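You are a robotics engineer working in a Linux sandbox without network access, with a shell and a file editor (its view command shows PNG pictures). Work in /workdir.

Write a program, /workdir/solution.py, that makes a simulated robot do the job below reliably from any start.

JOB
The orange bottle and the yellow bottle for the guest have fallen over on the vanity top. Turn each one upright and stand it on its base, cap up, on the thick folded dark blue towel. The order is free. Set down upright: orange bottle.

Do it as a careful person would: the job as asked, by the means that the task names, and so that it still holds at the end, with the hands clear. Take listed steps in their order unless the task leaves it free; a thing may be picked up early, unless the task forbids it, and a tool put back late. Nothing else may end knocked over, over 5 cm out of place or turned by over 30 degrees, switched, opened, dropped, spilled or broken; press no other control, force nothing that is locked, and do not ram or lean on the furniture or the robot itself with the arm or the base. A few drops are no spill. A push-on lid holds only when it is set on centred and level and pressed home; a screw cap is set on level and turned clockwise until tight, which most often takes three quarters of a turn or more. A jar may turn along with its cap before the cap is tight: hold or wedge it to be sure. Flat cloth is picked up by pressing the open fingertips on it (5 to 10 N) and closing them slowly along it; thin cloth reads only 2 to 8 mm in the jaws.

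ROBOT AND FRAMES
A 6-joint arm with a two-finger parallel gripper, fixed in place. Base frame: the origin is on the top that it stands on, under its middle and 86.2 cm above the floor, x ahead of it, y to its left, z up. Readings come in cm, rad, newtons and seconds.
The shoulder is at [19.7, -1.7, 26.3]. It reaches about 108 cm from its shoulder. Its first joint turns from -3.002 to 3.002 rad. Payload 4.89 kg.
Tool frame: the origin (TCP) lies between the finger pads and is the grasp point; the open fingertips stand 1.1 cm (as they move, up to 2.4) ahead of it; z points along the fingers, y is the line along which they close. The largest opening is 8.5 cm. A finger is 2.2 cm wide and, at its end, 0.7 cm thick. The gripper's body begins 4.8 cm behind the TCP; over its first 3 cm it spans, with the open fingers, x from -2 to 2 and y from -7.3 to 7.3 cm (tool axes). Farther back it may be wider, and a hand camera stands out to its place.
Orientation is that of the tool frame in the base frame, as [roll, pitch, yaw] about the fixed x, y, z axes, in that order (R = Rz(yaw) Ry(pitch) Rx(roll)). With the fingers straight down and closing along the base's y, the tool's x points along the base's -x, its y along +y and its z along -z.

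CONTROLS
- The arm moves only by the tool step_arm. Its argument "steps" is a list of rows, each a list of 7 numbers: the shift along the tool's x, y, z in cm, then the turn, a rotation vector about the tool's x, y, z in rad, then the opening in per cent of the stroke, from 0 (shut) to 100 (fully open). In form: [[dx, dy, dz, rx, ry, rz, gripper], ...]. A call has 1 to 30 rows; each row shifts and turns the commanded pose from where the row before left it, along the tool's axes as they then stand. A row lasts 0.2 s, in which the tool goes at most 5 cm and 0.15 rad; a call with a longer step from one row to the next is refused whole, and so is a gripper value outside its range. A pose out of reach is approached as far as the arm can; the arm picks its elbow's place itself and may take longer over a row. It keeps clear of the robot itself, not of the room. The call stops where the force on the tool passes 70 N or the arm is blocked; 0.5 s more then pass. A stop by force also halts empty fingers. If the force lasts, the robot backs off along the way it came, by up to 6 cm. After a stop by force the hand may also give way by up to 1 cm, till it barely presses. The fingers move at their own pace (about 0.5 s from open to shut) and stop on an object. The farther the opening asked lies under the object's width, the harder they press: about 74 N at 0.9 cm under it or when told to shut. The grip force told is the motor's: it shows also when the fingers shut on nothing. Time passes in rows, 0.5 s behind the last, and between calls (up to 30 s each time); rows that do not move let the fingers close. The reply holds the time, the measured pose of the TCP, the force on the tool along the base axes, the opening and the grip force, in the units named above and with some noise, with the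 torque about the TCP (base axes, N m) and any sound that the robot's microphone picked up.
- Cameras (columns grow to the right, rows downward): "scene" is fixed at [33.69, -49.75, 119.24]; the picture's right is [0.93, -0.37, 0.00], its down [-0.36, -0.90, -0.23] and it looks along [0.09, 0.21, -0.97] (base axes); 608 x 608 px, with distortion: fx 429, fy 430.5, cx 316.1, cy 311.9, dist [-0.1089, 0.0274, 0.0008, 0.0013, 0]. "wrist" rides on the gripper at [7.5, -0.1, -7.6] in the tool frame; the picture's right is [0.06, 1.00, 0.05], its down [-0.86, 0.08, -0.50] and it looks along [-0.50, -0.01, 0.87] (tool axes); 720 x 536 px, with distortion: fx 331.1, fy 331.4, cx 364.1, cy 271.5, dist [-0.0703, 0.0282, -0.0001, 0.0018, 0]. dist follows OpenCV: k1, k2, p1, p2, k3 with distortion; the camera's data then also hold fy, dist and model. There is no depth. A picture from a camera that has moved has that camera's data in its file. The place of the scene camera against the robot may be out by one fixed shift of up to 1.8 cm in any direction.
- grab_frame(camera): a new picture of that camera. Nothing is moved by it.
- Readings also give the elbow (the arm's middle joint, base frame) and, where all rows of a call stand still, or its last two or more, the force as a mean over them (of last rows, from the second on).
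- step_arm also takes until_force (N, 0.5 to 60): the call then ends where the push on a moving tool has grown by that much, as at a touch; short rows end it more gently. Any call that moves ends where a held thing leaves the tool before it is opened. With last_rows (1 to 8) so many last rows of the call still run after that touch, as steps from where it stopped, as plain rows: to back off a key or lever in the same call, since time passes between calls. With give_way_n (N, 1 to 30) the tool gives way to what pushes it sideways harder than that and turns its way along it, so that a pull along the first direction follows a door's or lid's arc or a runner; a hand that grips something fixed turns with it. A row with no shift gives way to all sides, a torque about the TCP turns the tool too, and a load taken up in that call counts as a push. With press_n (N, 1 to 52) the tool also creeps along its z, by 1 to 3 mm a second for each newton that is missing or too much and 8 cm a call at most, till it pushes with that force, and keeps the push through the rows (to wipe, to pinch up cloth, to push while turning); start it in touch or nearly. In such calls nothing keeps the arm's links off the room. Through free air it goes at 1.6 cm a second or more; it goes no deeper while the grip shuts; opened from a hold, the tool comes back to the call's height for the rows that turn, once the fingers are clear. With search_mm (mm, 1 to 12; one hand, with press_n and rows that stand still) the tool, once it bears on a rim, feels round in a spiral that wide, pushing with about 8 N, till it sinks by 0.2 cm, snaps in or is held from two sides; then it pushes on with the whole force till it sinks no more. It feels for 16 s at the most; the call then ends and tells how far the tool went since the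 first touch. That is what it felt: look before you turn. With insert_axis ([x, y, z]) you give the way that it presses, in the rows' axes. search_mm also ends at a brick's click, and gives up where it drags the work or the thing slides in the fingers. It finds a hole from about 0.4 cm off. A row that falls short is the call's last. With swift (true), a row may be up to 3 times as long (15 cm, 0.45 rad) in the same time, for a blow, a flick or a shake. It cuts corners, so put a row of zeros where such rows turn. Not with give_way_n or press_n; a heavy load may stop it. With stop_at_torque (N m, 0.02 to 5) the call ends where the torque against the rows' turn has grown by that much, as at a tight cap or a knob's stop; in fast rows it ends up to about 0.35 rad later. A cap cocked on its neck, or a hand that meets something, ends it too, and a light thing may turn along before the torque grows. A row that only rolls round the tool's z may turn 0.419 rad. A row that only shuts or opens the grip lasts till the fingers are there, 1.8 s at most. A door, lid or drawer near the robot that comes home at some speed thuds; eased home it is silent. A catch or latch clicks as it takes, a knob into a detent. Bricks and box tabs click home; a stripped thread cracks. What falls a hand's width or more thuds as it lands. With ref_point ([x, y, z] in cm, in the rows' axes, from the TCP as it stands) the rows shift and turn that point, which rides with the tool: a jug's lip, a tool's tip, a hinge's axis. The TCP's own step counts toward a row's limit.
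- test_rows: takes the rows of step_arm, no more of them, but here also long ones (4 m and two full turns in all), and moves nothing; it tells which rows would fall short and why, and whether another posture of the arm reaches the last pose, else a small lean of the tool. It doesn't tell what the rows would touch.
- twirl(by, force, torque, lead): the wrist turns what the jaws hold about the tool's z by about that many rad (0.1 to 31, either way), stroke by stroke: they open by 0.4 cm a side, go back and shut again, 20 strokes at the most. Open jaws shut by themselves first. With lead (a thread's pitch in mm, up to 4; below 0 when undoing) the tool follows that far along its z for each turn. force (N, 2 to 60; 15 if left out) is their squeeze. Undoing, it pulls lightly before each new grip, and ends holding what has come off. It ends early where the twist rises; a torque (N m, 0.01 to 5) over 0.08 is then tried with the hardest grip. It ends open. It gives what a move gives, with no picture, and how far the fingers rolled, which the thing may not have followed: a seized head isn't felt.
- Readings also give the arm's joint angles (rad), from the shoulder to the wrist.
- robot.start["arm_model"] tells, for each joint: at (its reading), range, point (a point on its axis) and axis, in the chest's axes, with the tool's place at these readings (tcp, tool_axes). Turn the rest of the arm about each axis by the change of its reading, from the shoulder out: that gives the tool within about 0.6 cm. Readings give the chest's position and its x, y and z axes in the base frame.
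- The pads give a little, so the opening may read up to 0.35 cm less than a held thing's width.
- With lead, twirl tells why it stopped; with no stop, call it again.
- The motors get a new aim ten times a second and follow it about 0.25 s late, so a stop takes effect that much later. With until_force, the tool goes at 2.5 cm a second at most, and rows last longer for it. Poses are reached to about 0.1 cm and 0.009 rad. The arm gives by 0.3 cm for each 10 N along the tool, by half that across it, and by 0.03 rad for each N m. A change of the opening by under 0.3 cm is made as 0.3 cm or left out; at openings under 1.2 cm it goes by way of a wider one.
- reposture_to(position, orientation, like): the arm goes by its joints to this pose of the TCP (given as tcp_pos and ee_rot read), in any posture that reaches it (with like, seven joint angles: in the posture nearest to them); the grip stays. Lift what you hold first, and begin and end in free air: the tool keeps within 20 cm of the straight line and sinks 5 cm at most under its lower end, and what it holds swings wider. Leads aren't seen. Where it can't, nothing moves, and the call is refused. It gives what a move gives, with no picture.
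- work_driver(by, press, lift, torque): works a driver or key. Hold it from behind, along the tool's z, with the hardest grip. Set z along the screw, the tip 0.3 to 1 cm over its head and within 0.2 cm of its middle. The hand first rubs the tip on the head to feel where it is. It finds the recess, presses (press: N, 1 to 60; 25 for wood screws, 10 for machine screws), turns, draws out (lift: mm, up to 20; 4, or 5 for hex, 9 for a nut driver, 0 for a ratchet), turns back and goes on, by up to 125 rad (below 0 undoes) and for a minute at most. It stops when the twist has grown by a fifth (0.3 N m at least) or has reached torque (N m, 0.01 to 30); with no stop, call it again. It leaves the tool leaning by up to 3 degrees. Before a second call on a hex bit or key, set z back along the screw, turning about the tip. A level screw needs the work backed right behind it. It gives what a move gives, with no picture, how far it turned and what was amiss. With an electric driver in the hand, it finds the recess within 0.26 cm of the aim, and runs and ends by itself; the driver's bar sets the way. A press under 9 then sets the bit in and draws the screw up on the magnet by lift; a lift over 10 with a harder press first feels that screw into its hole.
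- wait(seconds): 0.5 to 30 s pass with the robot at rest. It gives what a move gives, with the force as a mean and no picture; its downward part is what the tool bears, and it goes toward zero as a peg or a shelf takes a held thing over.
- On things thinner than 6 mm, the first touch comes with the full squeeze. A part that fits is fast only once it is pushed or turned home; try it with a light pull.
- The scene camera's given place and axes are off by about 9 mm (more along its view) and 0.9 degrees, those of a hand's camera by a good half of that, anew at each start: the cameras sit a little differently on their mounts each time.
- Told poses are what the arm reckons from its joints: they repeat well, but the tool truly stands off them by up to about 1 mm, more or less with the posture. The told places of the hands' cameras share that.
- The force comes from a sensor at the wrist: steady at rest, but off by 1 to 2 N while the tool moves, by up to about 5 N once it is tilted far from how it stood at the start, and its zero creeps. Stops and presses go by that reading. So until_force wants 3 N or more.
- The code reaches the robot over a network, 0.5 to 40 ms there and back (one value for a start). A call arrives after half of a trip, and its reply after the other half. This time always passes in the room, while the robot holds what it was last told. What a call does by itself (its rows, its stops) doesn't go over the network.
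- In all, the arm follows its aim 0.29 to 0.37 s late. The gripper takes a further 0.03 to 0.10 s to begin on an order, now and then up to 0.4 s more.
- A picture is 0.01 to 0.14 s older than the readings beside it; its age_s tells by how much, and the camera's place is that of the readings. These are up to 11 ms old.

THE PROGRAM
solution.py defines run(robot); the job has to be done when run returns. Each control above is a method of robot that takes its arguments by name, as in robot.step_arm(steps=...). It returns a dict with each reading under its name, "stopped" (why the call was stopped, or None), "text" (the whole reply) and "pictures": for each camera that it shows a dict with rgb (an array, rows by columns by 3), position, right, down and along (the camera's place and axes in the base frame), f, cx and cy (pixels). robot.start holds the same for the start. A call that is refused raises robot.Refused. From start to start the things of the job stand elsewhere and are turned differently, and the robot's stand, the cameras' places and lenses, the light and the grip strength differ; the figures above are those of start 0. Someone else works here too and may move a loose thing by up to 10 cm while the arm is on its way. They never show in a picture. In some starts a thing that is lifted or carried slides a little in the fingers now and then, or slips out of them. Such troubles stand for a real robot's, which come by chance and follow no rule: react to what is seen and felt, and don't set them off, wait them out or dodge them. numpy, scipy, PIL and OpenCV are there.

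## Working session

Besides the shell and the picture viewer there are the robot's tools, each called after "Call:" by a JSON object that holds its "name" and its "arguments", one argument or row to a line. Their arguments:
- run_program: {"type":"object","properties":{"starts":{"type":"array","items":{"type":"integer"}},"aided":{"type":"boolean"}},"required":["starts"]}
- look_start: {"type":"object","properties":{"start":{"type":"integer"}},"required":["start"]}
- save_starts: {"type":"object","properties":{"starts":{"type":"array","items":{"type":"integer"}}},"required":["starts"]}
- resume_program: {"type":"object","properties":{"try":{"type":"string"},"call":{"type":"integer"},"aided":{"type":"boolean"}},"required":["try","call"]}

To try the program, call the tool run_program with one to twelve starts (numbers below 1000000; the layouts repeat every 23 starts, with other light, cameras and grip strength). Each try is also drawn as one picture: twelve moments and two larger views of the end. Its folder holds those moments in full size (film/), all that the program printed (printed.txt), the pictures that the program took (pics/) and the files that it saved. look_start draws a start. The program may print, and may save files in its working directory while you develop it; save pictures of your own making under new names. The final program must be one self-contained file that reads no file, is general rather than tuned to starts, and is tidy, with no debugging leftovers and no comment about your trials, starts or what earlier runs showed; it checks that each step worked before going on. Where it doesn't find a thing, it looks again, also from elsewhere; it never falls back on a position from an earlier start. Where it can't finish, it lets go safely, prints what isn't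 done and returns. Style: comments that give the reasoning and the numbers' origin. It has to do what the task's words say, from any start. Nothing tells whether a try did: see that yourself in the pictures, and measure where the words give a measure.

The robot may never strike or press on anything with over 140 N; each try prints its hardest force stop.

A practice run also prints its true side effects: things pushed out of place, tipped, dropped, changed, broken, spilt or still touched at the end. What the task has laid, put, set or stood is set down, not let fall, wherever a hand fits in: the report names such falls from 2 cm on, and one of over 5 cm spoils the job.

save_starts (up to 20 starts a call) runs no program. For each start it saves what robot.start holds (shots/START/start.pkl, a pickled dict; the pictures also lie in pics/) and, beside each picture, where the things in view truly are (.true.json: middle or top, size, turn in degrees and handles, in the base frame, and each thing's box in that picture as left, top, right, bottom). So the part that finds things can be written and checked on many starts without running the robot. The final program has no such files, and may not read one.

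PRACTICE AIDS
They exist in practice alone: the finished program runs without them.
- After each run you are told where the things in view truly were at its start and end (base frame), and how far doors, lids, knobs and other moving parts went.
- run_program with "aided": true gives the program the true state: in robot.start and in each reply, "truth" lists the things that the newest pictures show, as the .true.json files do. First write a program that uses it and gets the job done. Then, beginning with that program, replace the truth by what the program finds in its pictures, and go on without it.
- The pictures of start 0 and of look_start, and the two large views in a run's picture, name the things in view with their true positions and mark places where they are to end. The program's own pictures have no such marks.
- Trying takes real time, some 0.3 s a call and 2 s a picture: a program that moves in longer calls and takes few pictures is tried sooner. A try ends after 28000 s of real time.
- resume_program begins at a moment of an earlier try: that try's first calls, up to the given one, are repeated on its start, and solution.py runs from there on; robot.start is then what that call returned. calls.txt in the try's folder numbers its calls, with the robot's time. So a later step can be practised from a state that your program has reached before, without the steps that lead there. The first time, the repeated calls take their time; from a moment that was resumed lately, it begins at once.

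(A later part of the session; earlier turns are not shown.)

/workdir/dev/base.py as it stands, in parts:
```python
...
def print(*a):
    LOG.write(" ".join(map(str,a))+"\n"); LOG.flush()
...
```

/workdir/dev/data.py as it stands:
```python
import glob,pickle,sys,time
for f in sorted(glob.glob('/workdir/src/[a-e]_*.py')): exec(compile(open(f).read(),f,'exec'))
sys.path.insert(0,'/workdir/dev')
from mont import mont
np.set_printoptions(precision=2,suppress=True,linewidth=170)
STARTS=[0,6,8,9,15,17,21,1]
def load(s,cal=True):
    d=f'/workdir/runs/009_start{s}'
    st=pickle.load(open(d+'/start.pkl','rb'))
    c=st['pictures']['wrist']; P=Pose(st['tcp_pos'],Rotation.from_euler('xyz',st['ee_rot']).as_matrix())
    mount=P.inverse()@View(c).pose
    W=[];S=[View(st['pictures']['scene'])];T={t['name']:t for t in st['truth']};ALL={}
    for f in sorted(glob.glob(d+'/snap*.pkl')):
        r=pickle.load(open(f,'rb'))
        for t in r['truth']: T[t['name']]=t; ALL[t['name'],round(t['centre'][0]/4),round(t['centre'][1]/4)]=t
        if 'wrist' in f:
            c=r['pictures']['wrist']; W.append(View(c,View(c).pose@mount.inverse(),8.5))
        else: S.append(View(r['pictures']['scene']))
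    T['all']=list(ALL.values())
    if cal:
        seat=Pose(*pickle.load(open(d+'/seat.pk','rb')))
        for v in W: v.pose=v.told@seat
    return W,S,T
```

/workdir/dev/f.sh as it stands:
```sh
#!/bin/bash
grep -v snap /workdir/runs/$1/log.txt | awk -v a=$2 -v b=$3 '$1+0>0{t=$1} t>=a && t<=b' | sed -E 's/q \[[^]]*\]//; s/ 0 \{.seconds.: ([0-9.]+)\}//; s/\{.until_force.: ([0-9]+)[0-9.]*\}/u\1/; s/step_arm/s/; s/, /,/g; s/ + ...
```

Call:
{"name": "run_program", "arguments": {
  "starts": [31,37,38,39,40,41,42,43,44,45,55,58]
}}

```text
start 31: the program ran to its end; ended at 361 s after 198 calls; force stops 0; side effects: none; picture: runs/042_start31/film.png
truly, at the start (base frame, cm): shower gel bottle middle [66.5, 26.6, 1.9], turned -92.0 degrees; folded hand towel middle [55.1, 10.7, 2.0]; junior shampoo bottle middle [102.2, 37.8, 18.9], turned -175.0 degrees; lid middle [91.6, 12.7, 14.8], turned 72.0 degrees; shower gel bottle flip lid middle [56.1, 26.9, 2.1], turned to 0.0 degrees (shut 0.0, open 150.0)
truly, at the end (base frame, cm): shower gel bottle middle [57.8, 13.8, 12.1], turned -127.0 degrees; folded hand towel middle [55.1, 10.6, 1.5]; junior shampoo bottle middle [54.4, 8.3, 13.2], turned 145.0 degrees; junior shampoo bottle flip lid middle [54.7, 9.1, 24.7], turned to -0.0 degrees (shut 0.0, open 150.0); shower gel bottle flip lid middle [57.5, 13.6, 22.5], turned to -0.0 degrees (shut 0.0, open 150.0)
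truly, parts that move: shower gel bottle flip lid turns from 0 (shut) to 150 (open) degrees: 0 at the start, 0 to 0.1 on the way, -0 at the end; cream cleanser flip lid turns from 0 (shut) to 150 (open) degrees: -0 at the start, -0 to -0 on the way, -0 at the end; junior shampoo bottle flip lid turns from 0 (shut) to 150 (open) degrees: -0 at the start, -0 to -0 on the way, -0 at the end; hair dryer switch slides from 0 (shut) to 19 (open) mm: -0 at the start, -0 to -0 on the way, -0 at the end; toothbrush button slides from 0 (shut) to 2 (open) mm: -0 at the start, -0 to -0 on the way, -0 at the end; top left vanity drawer slides from 0 (shut) to 660 (open) mm: 0 at the start, 0 to 0 on the way, 0 at the end; right mirror door turns from 0 (shut) to 105 (open) degrees: 0 at the start, 0 to 0 on the way, 0 at the end

start 37: the program ran to its end; ended at 335 s after 190 calls; force stops 0; side effects: none; picture: runs/042_start37/film.png
truly, at the start (base frame, cm): shower gel bottle middle [66.4, 21.3, 2.5], turned -81.0 degrees; folded hand towel middle [40.2, 6.5, 1.6]; junior shampoo bottle middle [102.0, 37.9, 17.7], turned -175.0 degrees; shower gel bottle flip lid middle [56.8, 20.2, 2.5], turned to -0.0 degrees (shut 0.0, open 150.0)
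truly, at the end (base frame, cm): shower gel bottle middle [41.4, 4.2, 11.1], turned -48.0 degrees; folded hand towel middle [40.1, 6.5, 1.3]; junior shampoo bottle middle [37.5, 8.7, 12.0], turned 45.0 degrees; junior shampoo bottle flip lid middle [38.2, 8.7, 22.7], turned to -0.0 degrees (shut 0.0, open 150.0); shower gel bottle flip lid middle [40.9, 4.1, 20.8], turned to -0.0 degrees (shut 0.0, open 150.0); measuring jug middle [12.9, 34.2, 6.7], turned 31.0 degrees; face cloth middle [41.5, 40.2, -0.6], its own corners [[54.4, 56.5, -0.8], [25.5, 53.8, -0.5], [28.6, 24.0, -0.7], [58.0, 27.7, -0.5]], 100% lying open; spray bottle trigger middle [7.5, 51.9, 22.7], turned to -0.0 degrees (shut 0.0, open 20.0)
truly, parts that move: shower gel bottle flip lid turns from 0 (shut) to 150 (open) degrees: -0 at the start, -0 to -0 on the way, -0 at the end; junior shampoo bottle flip lid turns from 0 (shut) to 150 (open) degrees: -0 at the start, -0 to -0 on the way, -0 at the end; right mirror door turns from 0 (shut) to 105 (open) degrees: 0 at the start, 0 to 0 on the way, 0 at the end; hair dryer switch slides from 0 (shut) to 19 (open) mm: -0 at the start, -0 to -0 on the way, -0 at the end; toothbrush button slides from 0 (shut) to 2 (open) mm: -0 at the start, -0 to -0 on the way, -0 at the end; spray bottle trigger turns from 0 (shut) to 20 (open) degrees: -0 at the start, -0 to -0 on the way, -0 at the end; top left vanity drawer slides from 0 (shut) to 647 (open) mm: 0 at the start, 0 to 0 on the way, 0 at the end

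start 38: the program ran to its end; ended at 296 s after 167 calls; force stops 0; side effects: none; picture: runs/042_start38/film.png
truly, at the start (base frame, cm): shower gel bottle middle [68.0, 12.3, 3.2], turned 91.0 degrees; folded hand towel middle [40.0, 2.4, 2.5]; junior shampoo bottle middle [105.3, 25.9, 17.4], turned -179.0 degrees; measuring jug middle [25.4, 26.1, 7.2], turned 62.0 degrees; left mirror door middle [35.1, 49.9, 64.9], turned to 0.0 degrees (shut 0.0, open 105.0); face cloth middle [48.2, 32.8, 0.3], its own corners [[62.0, 47.3, 0.1], [34.1, 47.0, 0.4], [34.7, 18.5, 0.3], [62.9, 19.7, 0.4]], 100% lying open; shower gel bottle flip lid middle [59.1, 11.9, 3.2], turned to 0.0 degrees (shut 0.0, open 150.0); bath salts lid middle [47.2, 56.4, 8.0], turned -164.0 degrees; lid middle [30.0, 52.6, 4.8], turned -16.0 degrees
truly, at the end (base frame, cm): shower gel bottle middle [43.1, 3.1, 11.5], turned -166.0 degrees; folded hand towel middle [40.0, 2.4, 2.2]; junior shampoo bottle middle [37.4, 1.9, 12.4], turned -78.0 degrees; junior shampoo bottle flip lid middle [37.5, 1.9, 22.3], turned to -0.0 degrees (shut 0.0, open 150.0); shower gel bottle flip lid middle [43.0, 2.9, 20.4], turned to -0.0 degrees (shut 0.0, open 150.0)
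truly, parts that move: left mirror door turns from 0 (shut) to 105 (open) degrees: 0 at the start, 0 to 0 on the way, 0 at the end; shower gel bottle flip lid turns from 0 (shut) to 150 (open) degrees: 0 at the start, 0 to 0 on the way, -0 at the end; junior shampoo bottle flip lid turns from 0 (shut) to 150 (open) degrees: -0 at the start, -0 to -0 on the way, -0 at the end; right mirror door turns from 0 (shut) to 105 (open) degrees: 0 at the start, 0 to 0 on the way, 0 at the end; hair dryer switch slides from 0 (shut) to 18 (open) mm: -0 at the start, -0 to -0 on the way, -0 at the end; toothbrush button slides from 0 (shut) to 2 (open) mm: -0 at the start, -0 to -0 on the way, -0 at the end; top left vanity drawer slides from 0 (shut) to 615 (open) mm: 0 at the start, 0 to 0 on the way, 0 at the end

start 39: the program ran to its end; ended at 383 s after 235 calls; force stops 0; side effects: none; picture: runs/042_start39/film.png
truly, at the start (base frame, cm): shower gel bottle middle [67.3, 7.9, 3.0], turned 92.0 degrees; folded hand towel middle [37.3, 0.9, 1.9]; junior shampoo bottle middle [110.0, 20.0, 18.7], turned 177.0 degrees; shower gel bottle flip lid middle [56.9, 7.3, 3.0], turned to 0.0 degrees (shut 0.0, open 150.0); face cloth middle [50.6, 30.7, -0.4], its own corners [[66.3, 44.5, 0.5], [36.9, 46.5, -0.3], [35.5, 16.6, -0.4], [65.2, 16.2, -0.3]], 100% lying open
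truly, at the end (base frame, cm): shower gel bottle middle [39.8, -1.4, 11.8], turned 147.0 degrees; folded hand towel middle [37.2, 0.9, 1.4]; junior shampoo bottle middle [34.1, 2.0, 12.9], turned 58.0 degrees; junior shampoo bottle flip lid middle [35.0, 1.4, 24.5], turned to -0.0 degrees (shut 0.0, open 150.0); shower gel bottle flip lid middle [38.9, -1.8, 23.6], turned to 40.9 degrees (shut 0.0, open 150.0); measuring jug middle [18.2, 27.5, 6.9], turned 50.0 degrees; spray bottle trigger middle [18.5, 46.9, 22.9], turned to -0.0 degrees (shut 0.0, open 20.0); face cloth middle [50.6, 30.7, -0.4], its own corners [[66.3, 44.5, 0.5], [37.0, 46.5, -0.3], [35.5, 16.6, -0.4], [65.1, 16.2, -0.3]], 100% lying open
truly, parts that move: shower gel bottle flip lid turns from 0 (shut) to 150 (open) degrees: 0 at the start, 0 to 41 on the way, 40.9 at the end; junior shampoo bottle flip lid turns from 0 (shut) to 150 (open) degrees: -0 at the start, -0 to -0 on the way, -0 at the end; right mirror door turns from 0 (shut) to 105 (open) degrees: 0 at the start, 0 to 0 on the way, 0 at the end; hair dryer switch slides from 0 (shut) to 19 (open) mm: -0 at the start, -0 to -0 on the way, -0 at the end; toothbrush button slides from 0 (shut) to 2 (open) mm: -0 at the start, -0 to -0 on the way, -0 at the end; top left vanity drawer slides from 0 (shut) to 646 (open) mm: 0 at the start, 0 to 0 on the way, 0 at the end; spray bottle trigger turns from 0 (shut) to 20 (open) degrees: -0 at the start, -0 to -0 on the way, -0 at the end

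start 40: the program ran to its end; ended at 295 s after 165 calls; force stops 0; side effects: none; picture: runs/042_start40/film.png
truly, at the start (base frame, cm): shower gel bottle middle [59.4, 17.7, 2.6], turned 96.0 degrees; folded hand towel middle [40.6, -1.0, 1.9]; junior shampoo bottle middle [90.8, 33.7, 16.2], turned -174.0 degrees; cream cleanser flip lid middle [75.9, 2.7, 19.9], turned to -0.0 degrees (shut 0.0, open 150.0); cream cleanser middle [75.9, 2.7, 9.4], turned -98.0 degrees
truly, at the end (base frame, cm): shower gel bottle middle [43.4, -0.4, 10.3], turned -179.0 degrees; folded hand towel middle [40.6, -1.0, 1.6]; junior shampoo bottle middle [37.2, -0.6, 11.1], turned -92.0 degrees; junior shampoo bottle flip lid middle [37.0, -1.0, 20.4], turned to -0.0 degrees (shut 0.0, open 150.0); shower gel bottle flip lid middle [43.3, -0.2, 18.7], turned to -0.0 degrees (shut 0.0, open 150.0); face cloth middle [35.1, 35.0, -0.2], its own corners [[47.3, 49.8, 0.8], [20.4, 47.4, -0.1], [23.4, 20.0, -0.2], [50.5, 23.8, -0.1]], 100% lying open; measuring jug middle [9.4, 28.4, 6.5], turned 47.0 degrees; cream cleanser flip lid middle [75.9, 2.7, 19.9], turned to -0.0 degrees (shut 0.0, open 150.0)
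truly, parts that move: cream cleanser flip lid turns from 0 (shut) to 150 (open) degrees: -0 at the start, -0 to -0 on the way, -0 at the end; junior shampoo bottle flip lid turns from 0 (shut) to 150 (open) degrees: -0 at the start, -0 to -0 on the way, -0 at the end; right mirror door turns from 0 (shut) to 105 (open) degrees: 0 at the start, 0 to 0 on the way, 0 at the end; shower gel bottle flip lid turns from 0 (shut) to 150 (open) degrees: 0 at the start, 0 to 0 on the way, -0 at the end; toothbrush button slides from 0 (shut) to 1 (open) mm: -0 at the start, -0 to -0 on the way, -0 at the end; spray bottle trigger turns from 0 (shut) to 20 (open) degrees: -0 at the start, -0 to -0 on the way, -0 at the end

start 41: the program ran to its end; ended at 295 s after 166 calls; force stops 0; side effects: none; picture: runs/042_start41/film.png
truly, at the start (base frame, cm): shower gel bottle middle [49.1, 12.6, 1.8], turned -102.0 degrees; folded hand towel middle [37.9, -1.9, 2.1]; junior shampoo bottle middle [89.6, 18.0, 18.0], turned 176.0 degrees; scrubbing brush middle [67.3, 8.6, 3.9], turned -93.0 degrees; shower gel bottle flip lid middle [39.8, 14.6, 1.8], turned to 0.0 degrees (shut 0.0, open 150.0); junior shampoo bottle flip lid middle [89.6, 18.0, 28.5], turned to -0.0 degrees (shut 0.0, open 150.0)
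truly, at the end (base frame, cm): shower gel bottle middle [40.7, -3.3, 11.5], turned -14.0 degrees; folded hand towel middle [37.9, -1.9, 1.7]; junior shampoo bottle middle [34.9, -2.0, 12.4], turned -103.0 degrees; junior shampoo bottle flip lid middle [35.2, -2.6, 22.9], turned to -0.0 degrees (shut 0.0, open 150.0); shower gel bottle flip lid middle [40.1, -3.3, 21.0], turned to -0.0 degrees (shut 0.0, open 150.0); face cloth middle [30.6, 30.2, -0.1], its own corners [[45.8, 44.1, -0.3], [17.2, 46.2, 0.0], [15.3, 16.4, -0.2], [44.8, 15.2, 0.0]], 100% lying open; scrubbing brush middle [67.3, 8.6, 3.9], turned -93.0 degrees
truly, parts that move: shower gel bottle flip lid turns from 0 (shut) to 150 (open) degrees: 0 at the start, 0 to 0 on the way, -0 at the end; junior shampoo bottle flip lid turns from 0 (shut) to 150 (open) degrees: -0 at the start, -0 to -0 on the way, -0 at the end; hair dryer switch slides from 0 (shut) to 19 (open) mm: -0 at the start, -0 to -0 on the way, -0 at the end; toothbrush button slides from 0 (shut) to 2 (open) mm: -0 at the start, -0 to -0 on the way, -0 at the end; top left vanity drawer slides from 0 (shut) to 643 (open) mm: 0 at the start, 0 to 0 on the way, 0 at the end

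start 42: the program ran to its end; ended at 69 s after 55 calls; force stops 0; side effects: none; picture: runs/042_start42/film.png
truly, at the start (base frame, cm): shower gel bottle middle [10.0, -63.1, 2.9], turned -5.0 degrees; folded hand towel middle [5.9, -30.0, 1.9]; junior shampoo bottle middle [21.1, -100.6, 17.9], turned 86.0 degrees; toilet roll middle [1.5, -88.8, 4.3], turned -156.0 degrees; scrubbing brush middle [11.8, -78.9, 3.7], turned 178.0 degrees; shower gel bottle flip lid middle [10.5, -53.4, 2.8], turned to 0.0 degrees (shut 0.0, open 150.0); junior shampoo bottle flip lid middle [21.2, -100.6, 28.6], turned to -0.0 degrees (shut 0.0, open 150.0)
truly, at the end (base frame, cm): shower gel bottle middle [10.0, -63.1, 2.9], turned -5.0 degrees; folded hand towel middle [5.9, -30.0, 1.9]; junior shampoo bottle middle [21.1, -100.6, 17.9], turned 86.0 degrees; toilet roll middle [1.5, -88.8, 4.3], turned -156.0 degrees
truly, parts that move: shower gel bottle flip lid turns from 0 (shut) to 150 (open) degrees: 0 at the start, 0 to 0 on the way, 0 at the end; junior shampoo bottle flip lid turns from 0 (shut) to 150 (open) degrees: -0 at the start, -0 to -0 on the way, -0 at the end
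Not done: the yellow bottle was not seen to stand on the towel (it or the towel was not found).
Not done: the orange bottle was not seen to stand on the towel (it or the towel was not found).

start 43: the program ran to its end; ended at 528 s after 336 calls; force stops 0; side effects: spare shampoo tipped; spare shampoo on the floor; picture: runs/042_start43/film.png
truly, at the start (base frame, cm): shower gel bottle middle [59.5, -38.1, 3.1], turned -129.0 degrees; folded hand towel middle [26.9, -20.3, 2.3]; junior shampoo bottle middle [94.7, -53.2, 17.4], turned 138.0 degrees; soap pump middle [73.5, -22.3, 18.0], slid to -0.0 (shut 0.0, open 1.3); left mirror door middle [59.7, 12.2, 64.7], turned to 0.0 degrees (shut 0.0, open 105.0); face cloth middle [57.6, -9.3, 0.1], its own corners [[77.5, -8.3, 1.2], [57.1, 10.7, 0.2], [38.0, -10.4, 0.1], [59.3, -28.9, 0.3]], 100% lying open; measuring jug middle [36.7, 3.9, 7.1], turned 10.0 degrees; bath salts lid middle [73.3, 8.9, 7.8], turned 130.0 degrees; lid middle [59.9, 15.1, 4.6], turned -46.0 degrees; soap dispenser middle [74.6, -23.1, 7.6], turned 54.0 degrees; body butter jar middle [59.9, 15.1, 2.3], turned -46.0 degrees; bath salts jar middle [73.3, 8.9, 4.1], turned 130.0 degrees; spray bottle middle [47.3, 23.9, 13.3], turned 28.0 degrees; shower gel bottle flip lid middle [52.6, -32.2, 3.1], turned to 0.0 degrees (shut 0.0, open 150.0); right mirror door middle [87.8, -13.3, 64.7], turned to 0.0 degrees (shut 0.0, open 105.0); wide-tooth comb middle [81.8, -11.9, 0.3], turned 140.0 degrees
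truly, at the end (base frame, cm): shower gel bottle middle [24.0, -20.7, 11.3], turned 104.0 degrees; folded hand towel middle [26.8, -20.3, 2.1]; junior shampoo bottle middle [8.0, -73.4, -84.0], turned -39.0 degrees; shower gel bottle flip lid middle [24.7, -20.5, 20.3], turned to -0.0 degrees (shut 0.0, open 150.0)
truly, parts that move: soap pump slides from 0 (shut) to 13 (open) mm: -0 at the start, -0 to -0 on the way, -0 at the end; left mirror door turns from 0 (shut) to 105 (open) degrees: 0 at the start, 0 to 0 on the way, 0 at the end; shower gel bottle flip lid turns from 0 (shut) to 150 (open) degrees: 0 at the start, 0 to 0 on the way, -0 at the end; right mirror door turns from 0 (shut) to 105 (open) degrees: 0 at the start, 0 to 0 on the way, 0 at the end; junior shampoo bottle flip lid turns from 0 (shut) to 150 (open) degrees: -0 at the start, -0 to 0.3 on the way, 0 at the end; hair dryer switch slides from 0 (shut) to 18 (open) mm: -0 at the start, -0 to -0 on the way, -0 at the end; toothbrush button slides from 0 (shut) to 2 (open) mm: -0 at the start, -0 to -0 on the way, -0 at the end; spray bottle trigger turns from 0 (shut) to 20 (open) degrees: -0 at the start, -0 to -0 on the way, -0 at the end
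Not done: the yellow bottle was not seen to stand on the towel (it or the towel was not found).

start 44: the program ran to its end; ended at 258 s after 127 calls; force stops 0; side effects: spare shampoo tipped; picture: runs/042_start44/film.png
truly, at the start (base frame, cm): shower gel bottle middle [62.8, 17.9, 3.5], turned -81.0 degrees; folded hand towel middle [39.1, 3.2, 2.3]; junior shampoo bottle middle [100.2, 35.1, 19.6], turned -174.0 degrees; cream cleanser flip lid middle [77.1, 3.3, 22.3], turned to -0.0 degrees (shut 0.0, open 150.0); shower gel bottle flip lid middle [52.2, 16.7, 3.4], turned to -0.0 degrees (shut 0.0, open 150.0); cream cleanser middle [77.1, 3.4, 10.7], turned -6.0 degrees
truly, at the end (base frame, cm): shower gel bottle middle [64.1, 3.1, 9.8], turned 90.0 degrees; folded hand towel middle [39.1, 3.2, 2.3]; junior shampoo bottle middle [62.1, 42.9, 2.2], turned 162.0 degrees; right mirror door middle [63.2, 58.5, 69.6], turned to 0.0 degrees (shut 0.0, open 105.0); shower gel bottle flip lid middle [64.1, 3.1, 20.5], turned to -0.0 degrees (shut 0.0, open 150.0); face cloth middle [38.1, 37.2, -0.1], its own corners [[50.4, 54.2, 0.1], [21.7, 51.2, 0.0], [24.9, 20.6, -0.1], [55.1, 24.4, 0.1]], 100% lying open; junior shampoo bottle flip lid middle [65.8, 54.2, 2.3], turned to 0.0 degrees (shut 0.0, open 150.0); cream cleanser flip lid middle [77.1, 3.3, 22.3], turned to -0.0 degrees (shut 0.0, open 150.0); wide-tooth comb middle [56.8, 56.0, 0.2], turned -162.0 degrees
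truly, parts that move: cream cleanser flip lid turns from 0 (shut) to 150 (open) degrees: -0 at the start, -0 to -0 on the way, -0 at the end; shower gel bottle flip lid turns from 0 (shut) to 150 (open) degrees: -0 at the start, -0 to -0 on the way, -0 at the end; junior shampoo bottle flip lid turns from 0 (shut) to 150 (open) degrees: -0 at the start, -0 to 0.1 on the way, 0 at the end; hair dryer switch slides from 0 (shut) to 19 (open) mm: -0 at the start, -0 to -0 on the way, -0 at the end; toothbrush button slides from 0 (shut) to 2 (open) mm: -0 at the start, -0 to -0 on the way, -0 at the end; right mirror door turns from 0 (shut) to 105 (open) degrees: 0 at the start, 0 to 0 on the way, 0 at the end
Not done: the yellow bottle was not seen to stand on the towel (no way was found to move the yellow bottle).
Not done: the orange bottle was not seen to stand on the towel (no way was found to move the yellow bottle).

start 45: the program ran to its end; ended at 825 s after 456 calls; force stops 0; side effects: none; picture: runs/042_start45/film.png
truly, at the start (base frame, cm): shower gel bottle middle [52.9, 13.6, 1.9], turned -118.0 degrees; folded hand towel middle [39.0, -0.5, 2.1]; junior shampoo bottle middle [95.2, 18.1, 18.3], turned 175.0 degrees
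truly, at the end (base frame, cm): shower gel bottle middle [40.6, -2.0, 12.0], turned -39.0 degrees; folded hand towel middle [39.0, -0.3, 1.6]; junior shampoo bottle middle [35.6, 1.4, 12.9], turned -126.0 degrees; junior shampoo bottle flip lid middle [35.3, 1.0, 23.8], turned to -0.0 degrees (shut 0.0, open 150.0); shower gel bottle flip lid middle [40.3, -1.3, 23.0], turned to 37.3 degrees (shut 0.0, open 150.0); face cloth middle [36.6, 31.2, -0.1], its own corners [[52.0, 44.8, -0.3], [23.3, 47.2, 0.0], [21.2, 17.6, -0.1], [50.6, 16.1, 0.0]], 100% lying open
truly, parts that move: junior shampoo bottle flip lid turns from 0 (shut) to 150 (open) degrees: -0 at the start, -0 to -0 on the way, -0 at the end; hair dryer switch slides from 0 (shut) to 19 (open) mm: -0 at the start, -0 to -0 on the way, -0 at the end; shower gel bottle flip lid turns from 0 (shut) to 150 (open) degrees: 0 at the start, 0 to 107.4 on the way, 37.3 at the end; toothbrush button slides from 0 (shut) to 2 (open) mm: -0 at the start, -0 to -0 on the way, -0 at the end; top left vanity drawer slides from 0 (shut) to 643 (open) mm: 0 at the start, 0 to 0 on the way, 0 at the end; second left vanity drawer slides from 0 (shut) to 643 (open) mm: -0 at the start, -0 to -0 on the way, -0 at the end

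start 55: the program ran to its end; ended at 302 s after 170 calls; force stops 0; side effects: none; picture: runs/042_start55/film.png
truly, at the start (base frame, cm): shower gel bottle middle [58.3, 9.8, 2.7], turned 88.0 degrees; folded hand towel middle [39.7, -1.8, 1.7]; junior shampoo bottle middle [102.9, 21.3, 17.9], turned 177.0 degrees; shower gel bottle flip lid middle [48.4, 9.7, 2.7], turned to 0.0 degrees (shut 0.0, open 150.0)
truly, at the end (base frame, cm): shower gel bottle middle [43.1, -0.5, 11.2], turned -159.0 degrees; folded hand towel middle [39.7, -1.8, 1.3]; junior shampoo bottle middle [37.4, -2.8, 12.2], turned -70.0 degrees; junior shampoo bottle flip lid middle [38.1, -3.3, 23.1], turned to -0.0 degrees (shut 0.0, open 150.0); shower gel bottle flip lid middle [42.7, -0.8, 21.1], turned to -0.0 degrees (shut 0.0, open 150.0)
truly, parts that move: shower gel bottle flip lid turns from 0 (shut) to 150 (open) degrees: 0 at the start, 0 to 0 on the way, -0 at the end; junior shampoo bottle flip lid turns from 0 (shut) to 150 (open) degrees: -0 at the start, -0 to -0 on the way, -0 at the end; cream cleanser flip lid turns from 0 (shut) to 150 (open) degrees: -0 at the start, -0 to -0 on the way, -0 at the end; right mirror door turns from 0 (shut) to 105 (open) degrees: 0 at the start, 0 to 0 on the way, 0 at the end; hair dryer switch slides from 0 (shut) to 19 (open) mm: -0 at the start, -0 to -0 on the way, -0 at the end; toothbrush button slides from 0 (shut) to 2 (open) mm: -0 at the start, -0 to -0 on the way, -0 at the end

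start 58: the program ran to its end; ended at 288 s after 167 calls; force stops 0; side effects: none; picture: runs/042_start58/film.png
truly, at the start (base frame, cm): shower gel bottle middle [48.6, -43.1, 2.5], turned 43.0 degrees; folded hand towel middle [23.8, -24.9, 1.7]; junior shampoo bottle middle [84.6, -66.1, 17.5], turned 129.0 degrees; shower gel bottle flip lid middle [41.9, -36.3, 2.5], turned to 0.0 degrees (shut 0.0, open 150.0); face cloth middle [53.7, -14.8, -0.6], its own corners [[74.8, -17.0, -0.4], [56.3, 5.8, -0.5], [33.3, -12.9, -0.6], [52.3, -35.3, -0.4]], 100% lying open; measuring jug middle [29.1, 5.1, 6.6], turned -64.0 degrees; box of gauze pads middle [64.8, -39.1, 4.6], turned 140.0 degrees; left mirror door middle [59.4, 6.8, 66.6], turned to 0.0 degrees (shut 0.0, open 105.0); bath salts lid middle [72.0, -1.4, 7.4], turned 139.0 degrees
truly, at the end (base frame, cm): shower gel bottle middle [26.9, -26.2, 11.3], turned 152.0 degrees; folded hand towel middle [23.8, -24.9, 1.4]; junior shampoo bottle middle [21.8, -23.2, 12.2], turned -118.0 degrees; junior shampoo bottle flip lid middle [22.1, -23.6, 22.7], turned to -0.0 degrees (shut 0.0, open 150.0); shower gel bottle flip lid middle [26.6, -26.0, 20.8], turned to -0.0 degrees (shut 0.0, open 150.0)
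truly, parts that move: shower gel bottle flip lid turns from 0 (shut) to 150 (open) degrees: 0 at the start, 0 to 0 on the way, -0 at the end; left mirror door turns from 0 (shut) to 105 (open) degrees: 0 at the start, 0 to 0 on the way, 0 at the end; junior shampoo bottle flip lid turns from 0 (shut) to 150 (open) degrees: -0 at the start, -0 to -0 on the way, -0 at the end; right mirror door turns from 0 (shut) to 105 (open) degrees: 0 at the start, 0 to 0 on the way, 0 at the end; top left vanity drawer slides from 0 (shut) to 639 (open) mm: 0 at the start, 0 to 0 on the way, 0 at the end; second left vanity drawer slides from 0 (shut) to 639 (open) mm: 0 at the start, 0 to 0 on the way, 0 at the end; top right vanity drawer slides from 0 (shut) to 639 (open) mm: 0 at the start, 0 to 0 on the way, 0 at the end; toothbrush button slides from 0 (shut) to 2 (open) mm: -0 at the start, -0 to -0 on the way, -0 at the end
```

```bash
cd /workdir; python dev/ew.py 042_start39 042_start43 042_start44 042_start45 | sed 's/LOOK recover OK/R/g; s/the orange bottle has slipped out of the fingers/OUT/g' | cut -c1-330; grep -A2 ' survey' runs/042_start42/log.txt | tr -s ' '
```

```text
== 042_start39 
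 32.7 0.30 tilt0.0 h0.540 s0.40 cam+1 w 4.51 uv [ -0.36 -31.47]  . LEFT !!65.7 'OUT') R 
 85.4 0.41 tilt10.0 h0.420 s0.00 cam+1 w 7.18 uv [ -0.55 -23.13]  .~(-0.2,-0.1,1,1.1) .~(-0.2,-0,1.1) .~(-0.2,-0,1.1) stand_on_top OK 
 137.1 1.69 tilt40.0 h0.670 s0.40 cam-1 w 4.93 uv [2.77 2.93]  .~(1.9,0.6,-0.2) .~(2.5,0.3,-0.2) .~(2.5,0.3,-0.2) .~(2.5,0.3,-0.2) LOOK stand_first OK 
 234.1 0.03 tilt5.0 h0.670 s-0.40 cam+1 w 4.53 uv [-2.74 -1.88]  . LEFT !!257.0 'OUT') R 
 278.1 0.09 tilt10.0 h0.670 s-0.40 cam+1 w 4.57 uv [-2.83 -1.89]  . . . . LOOK stand_second OK
== 042_start43 
 37.9 0.00 tilt10.0 h0.420 s0.00 cam+1 w 3.78 uv [ 5.5 -33.25]  .~(-0.1,0,0) .~(-0.1,0,0) .~(-0.1,0,0) stand_on_top OK 
 102.3 1.55 tilt40.0 h0.670 s0.00 cam-1 w 4.26 uv [2.59 2.75]  .~(2.6,-0,-0.1) .~(4.2,0.4,-0.6,-1.2) .~(4.2,0.4,-0.6,-1.2) !!145.7 'the bottle slid too far in the fingers') .~(4.6,0.9,-0.5,-2.9) LEFT put_down OK LOOK None recover OK None None None 
 308.0 0.06 tilt10.0 h0.670 s-0.80 cam+1 w 3.91 uv [-2.59 1.38]  .~(0.8,0.2,-0) .~(1.2,0.1,-0) .~(1.2,0.1,-0) .~(1.2,0.1,-0) LOOK None stand_first OK None None None
== 042_start44 
 37.1 0.11 tilt10.0 h0.420 s0.40 cam+1 w 4.47 uv [-21.62 -12.21]  . . . stand_on_top OK 
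 100.4 1.14 tilt30.0 h0.720 s-0.40 cam-1 w 5.03 uv [2.84 3. ]  .~(3,1,-2.5,2.3) !!131.8 'the bottle slid too far in the fingers') LEFT put_down OK R !!163.3 o way was found to move the yellow bottle') R !!203.0 o way was found to move the yellow bottle') R !!231.0 o way was found to move the yellow bottle') R
== 042_start45 
 36.7 1.22 tilt20.0 h0.420 s1.20 cam+1 w 6.75 uv [ 21.46 -10.42]  .~(-0.1,0.1,3.4) .~(-0.1,0.1,3.4) .~(-0.1,0.1,3.4) stand_on_top OK 
 107.3 0.82 tilt20.0 h0.670 s0.00 cam-1 w 4.64 uv [-2.76 1.46]  .~(3.8,0.3,0.2,0.7) !!137.3 'the bottle slid too far in the fingers') .~(3.9,0.4,0.3,1.3) .~(3.9,0.4,0.3,1.3) put_down OK R 
 193.9 0.04 tilt5.0 h0.670 s-0.40 cam+1 w 4.63 uv [-2.76 -2.92]  .~(3,-0.1,-0.3) !!232.4 'the bottle slid too far in the fingers') R 
 253.0 0.04 tilt5.0 h0.670 s-0.40 cam+1 w 4.64 uv [-2.76 -2.92]  . .~(0.1,0.5,-0.3) .~(0.1,0.5,-0.3) .~(0.1,0.5,-0.3) LOOK stand_first OK 
 349.9 0.07 tilt10.0 h0.670 s-0.80 cam+1 w 4.32 uv [1.57 2.01]  .~(1.2,0.1,-0.1) LEFT .~(3,2,-0.2) !!376.5 'as the bottle now sits in the fingers, the arm has no room to set  .~(7.1,3,0.3) .~(7.1,3,0.3) put_down OK R 
 425.9 0.07 tilt10.0 h0.670 s-0.80 cam+1 w 4.30 uv [1.55 2. ]  . . . . LOOK stand_second OK 
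 520.5 0.07 tilt5.0 h0.670 s-0.80 cam+1 w 4.26 uv [ 25.24 -11.27]  .~(-0.2,-0,0) .~(0.4,0.3,-0.7) .~(0.4,0.3,-0.7) stand_on_top OK 
 587.6 3.50 tilt30.0 h0.480 s0.40 cam-1 w 8.00 uv [18.96 4.51]  . . . stand_on_top OK 
 640.8 0.37 tilt20.0 h0.720 s-0.40 cam+1 w 4.63 uv [-2.76 2.92]  . . . . LOOK stand_first OK 
 737.2 0.02 tilt5.0 h0.670 s-0.80 cam+1 w 4.25 uv [ 1.92 -1.9 ]  . . . . LOOK stand_second OK
 18.4 survey (11s) table -0.49 towel None None 
 y(19,-98,20) lean 0.3 L 19.6 
 o(10,-62,3) lean 89.5 L 18.4
--
 42.5 survey (5s) table 0.26 towel None None 
 y(19,-98,20) lean 0.3 L 19.6 
 o(10,-62,3) lean 89.5 L 18.4
--
 67.7 survey (5s) table 0.26 towel None None 
 y(19,-98,20) lean 0.3 L 19.6 
 o(10,-62,3) lean 89.5 L 18.4
```

```bash
cd /workdir && python - <<'EOF'
import pickle,cv2,numpy as np
ims=[]
for k in (1,3,8,11):
    r=pickle.load(open('runs/042_start42/snap%03d.pkl'%k,'rb'));p=list(r['pictures'].values())[0]['rgb'][:,:,::-1]
    ims.append(cv2.resize(p,(int(p.shape[1]*330/p.shape[0]),330)))
cv2.imwrite('tmp/a.png',np.hstack(ims))
import glob
d=pickle.load(open(sorted(glob.glob('runs/042_start42/room*'))[0],'rb'));print(d['vanity'],d['side'])
EOF
```

```text
(array([-11.74424478,   8.08651823,   0.        ]), array([[-0.41469324,  0.90996127,  0.        ],
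       [-0.90996127, -0.41469324,  0.        ],
       [ 0.        ,  0.        ,  1.        ]])) 1
```

View /workdir/tmp/a.png

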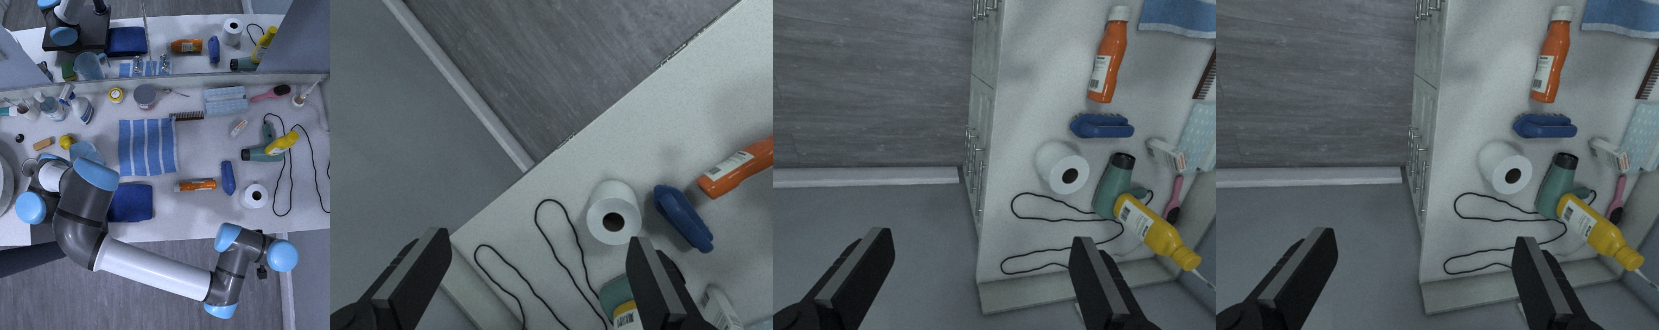

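```bash
cd /workdir && dev/f.sh 042_start43 122 175 140 | grep -v 'wait\|test'; dev/f.sh 042_start44 120 145 140 | grep -v 'wait\|test'; cat dev/rn.py | head -40; cat dev/t44.py | head -30; ls shots | tr '\n' ' '
```

```text
 123.6 #69 s 19 u7 [94.56,-53.28,20.7] F [-0.7,3.2,1.3] w 8.48 0.20 
 126.3 #71 s 3 [94.56,-53.27,20.72] F [-0.31,2.99,2.47] w 4.24 21.80 
 126.3 close_on tilt39.6 h0.672 s0.03 cam-1 y(95,-53,17) lean 0.5 L 18.9
 128.7 #73 s 7 [94.58,-53.34,24.63] F [0.0,3.0,-0.9] w 4.20 21.70 
 129.7 check_hold (2s) in_hand slip(2.6,-0.0,-0.1) tilt39.5 h0.809 s0.06 cam-1 y(95,-53,19) lean 0.2 L 18.9
 138.2 #76 s 30 [30.96,-18.44,29.7] F [1.1,0.7,-3.8] w 3.96 20.90 
 139.3 #77 s 2 [30.17,-18.04,27.17] F [0.9,0.6,-3.4] w 3.96 21.40 
 140.3 check_hold (2s) in_hand slip(4.2,0.4,-0.6,-1.2) tilt39.0 h0.895 s-0.40 cam-1 y(31,-17,20) lean 4.0 L 18.9
 144.7 #80 s 5 u15 [25.72,-18.02,28.58] F [0.9,1.0,-4.1] w 3.96 20.70 
 145.7 check_hold (2s) in_hand slip(4.2,0.4,-0.6,-1.2) tilt39.0 h0.895 s-0.40 cam-1 y(26,-17,21) lean 5.0 L 18.9
 145.7 !! stand_first Trouble('the bottle slid too far in the fingers')
 150.2 #83 s 9 u15 [25.79,-18.02,32.53] F [1.0,0.9,-4.3] w 3.96 20.70 
 153.3 #84 s 11 [41.83,-33.1,25.77] F [1.0,2.8,-3.3] w 3.88 18.90 
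 154.4 check_hold (2s) in_hand slip(4.6,0.9,-0.5,-2.9) tilt39.0 h0.913 s-0.90 cam-1 y(43,-33,18) lean 1.7 L 18.9
 158.7 #87 s 5 u15 [38.26,-35.65,23.46] F [1.5,2.2,-1.4] w 0.00 18.10 stopped in row 5: the held thing left the tool; the commanded pose is 
 159.8 put_down (2s) DONE
 161.7 #89 s 3 [38.27,-35.66,23.45] F [1.41,2.41,-1.4] w 8.52 0.00 ('heard','thud')
 165.7 #90 s 9 u15 [43.44,-32.14,28.53] F [1.0,2.3,-1.5] w 8.52 0.10 
 170.2 #91 s 19 [47.88,-19.9,38.13] F [0.6,2.4,-0.4] w 8.52 0.10 
 174.3 #94 s 11 [57.84,-37.6,36.59] F [0.4,0.1,-2.5] w 8.52 0.10 
 120.0 #62 s 29 [93.59,34.4,28.75] F [1.0,0.7,1.2] w 8.53 0.10 
 121.0 confirm y(100,35,20) lean 0.6 L 22.3
 125.2 #65 s 17 u7 [100.51,35.13,24.79] F [1.8,0.7,1.8] w 8.53 0.10 
 127.9 #67 s 3 [100.47,35.12,24.83] F [1.38,0.55,2.98] w 4.99 22.50 
 127.9 close_on tilt29.4 h0.725 s-0.37 cam-1 y(100,35,20) lean 0.0 L 22.3
 130.8 #69 s 7 [100.58,35.14,28.63] F [1.5,1.1,-3.8] w 4.68 21.50 
 131.8 check_hold (2s) in_hand slip(3.0,1.0,-2.5,2.3) tilt26.9 h0.860 s-1.39 cam-1 y(99,35,21) lean 3.9 L 22.3
 131.8 !! stand_first Trouble('the bottle slid too far in the fingers')
 136.2 #72 s 9 u15 [100.64,35.08,32.73] F [1.8,0.4,-3.4] w 4.71 21.10 
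 141.0 #73 s 30 [59.73,23.2,28.8] F [0.6,-0.3,3.4] w 0.00 17.60 stopped in row 21: the held thing left the tool; the commanded pose is now t
 142.1 put_down DONE
 143.9 #75 s 3 [59.75,23.22,28.8] F [0.67,0.11,3.66] w 8.53 0.10 
exec(open('/workdir/dev/data.py').read())
NAMES={'orange':'shower gel bottle','yellow':'junior shampoo bottle'}
def snaps(run):
    d='/workdir/runs/'+run;rs=sorted(glob.glob(d+'/room*.pkl'))
    seat=Pose(*pickle.load(open(rs[0],'rb'))['seat']) if rs else Pose(np.zeros(3),np.eye(3))
    def get(n):
        r=pickle.load(open(d+'/snap%03d.pkl'%n,'rb'));rd=r['reading'];tool=Pose(rd['tcp_pos'],Rotation.from_euler('xyz',rd['ee_rot']).as_matrix())
        if 'wrist' in r['pictures']: v=View(r['pictures']['wrist'],tool,rd['gripper_width']);v.pose=v.told@seat
        else: v=View(r['pictures']['scene']);v.tool=tool
        v.T={t['name']:t for t in r.get('truth') or []};v.rd=rd;return v
    return get,len(glob.glob(d+'/snap*.pkl'))
def tb(T,sh):
    n=NAMES[sh.colour]
    if n not in T or n+' flip lid' not in T: return None
    b=T[n];l=T[n+' flip lid'];c=np.array(b['centre']);z=unit(np.array(l['centre'])-c)
    return Bottle(sh,Pose(c-z*b['size'][2]/2,axes_from(z,np.array(l['axis']))),b['size'][2])
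import sys;A=sys.argv[1:];sys.argv=sys.argv[:1]
exec(open('dev/t21.py').read())
for run in A:
    r=getroom(run);O,Y=r.bottles[ORANGE],r.bottles[YELLOW]
    c,g,st=plans_for_top(r,O,grips_for(r,O))[0];O=r.bottles[ORANGE]=O.at(st)
    P=plans_for_first(r,Y,O);t0=time.time();seen=set();out=[]
    for c,g,st in P:
        key=id(g),round(np.arctan2(st.R[1,0],st.R[0,0])/(36*DEG))
        if key in seen or len(seen)>=14: continue
        seen.add(key)
        R=route(r,g.take.shifted(LIFT*UP),arrival(st@g.hold),g.width,Y,g.hold)
        if R:
            tip=max(Y.at(t@g.hold.inverse()).lean for t in R[1])/DEG
            out.append((c+R[0],'%.2f+%.2f tip%.0f %s'%(c,R[0],tip,gd(g,Y)[:-10])))
    print(run,'%.1fs'%(time.time()-t0),out[0][1],'|',min(out)[1] if min(out)!=out[0] else '')
0 1 10 11 12 13 14 15 16 17 18 19 2 20 21 22 23 24 25 3 4 5 6 7 8 9 
```

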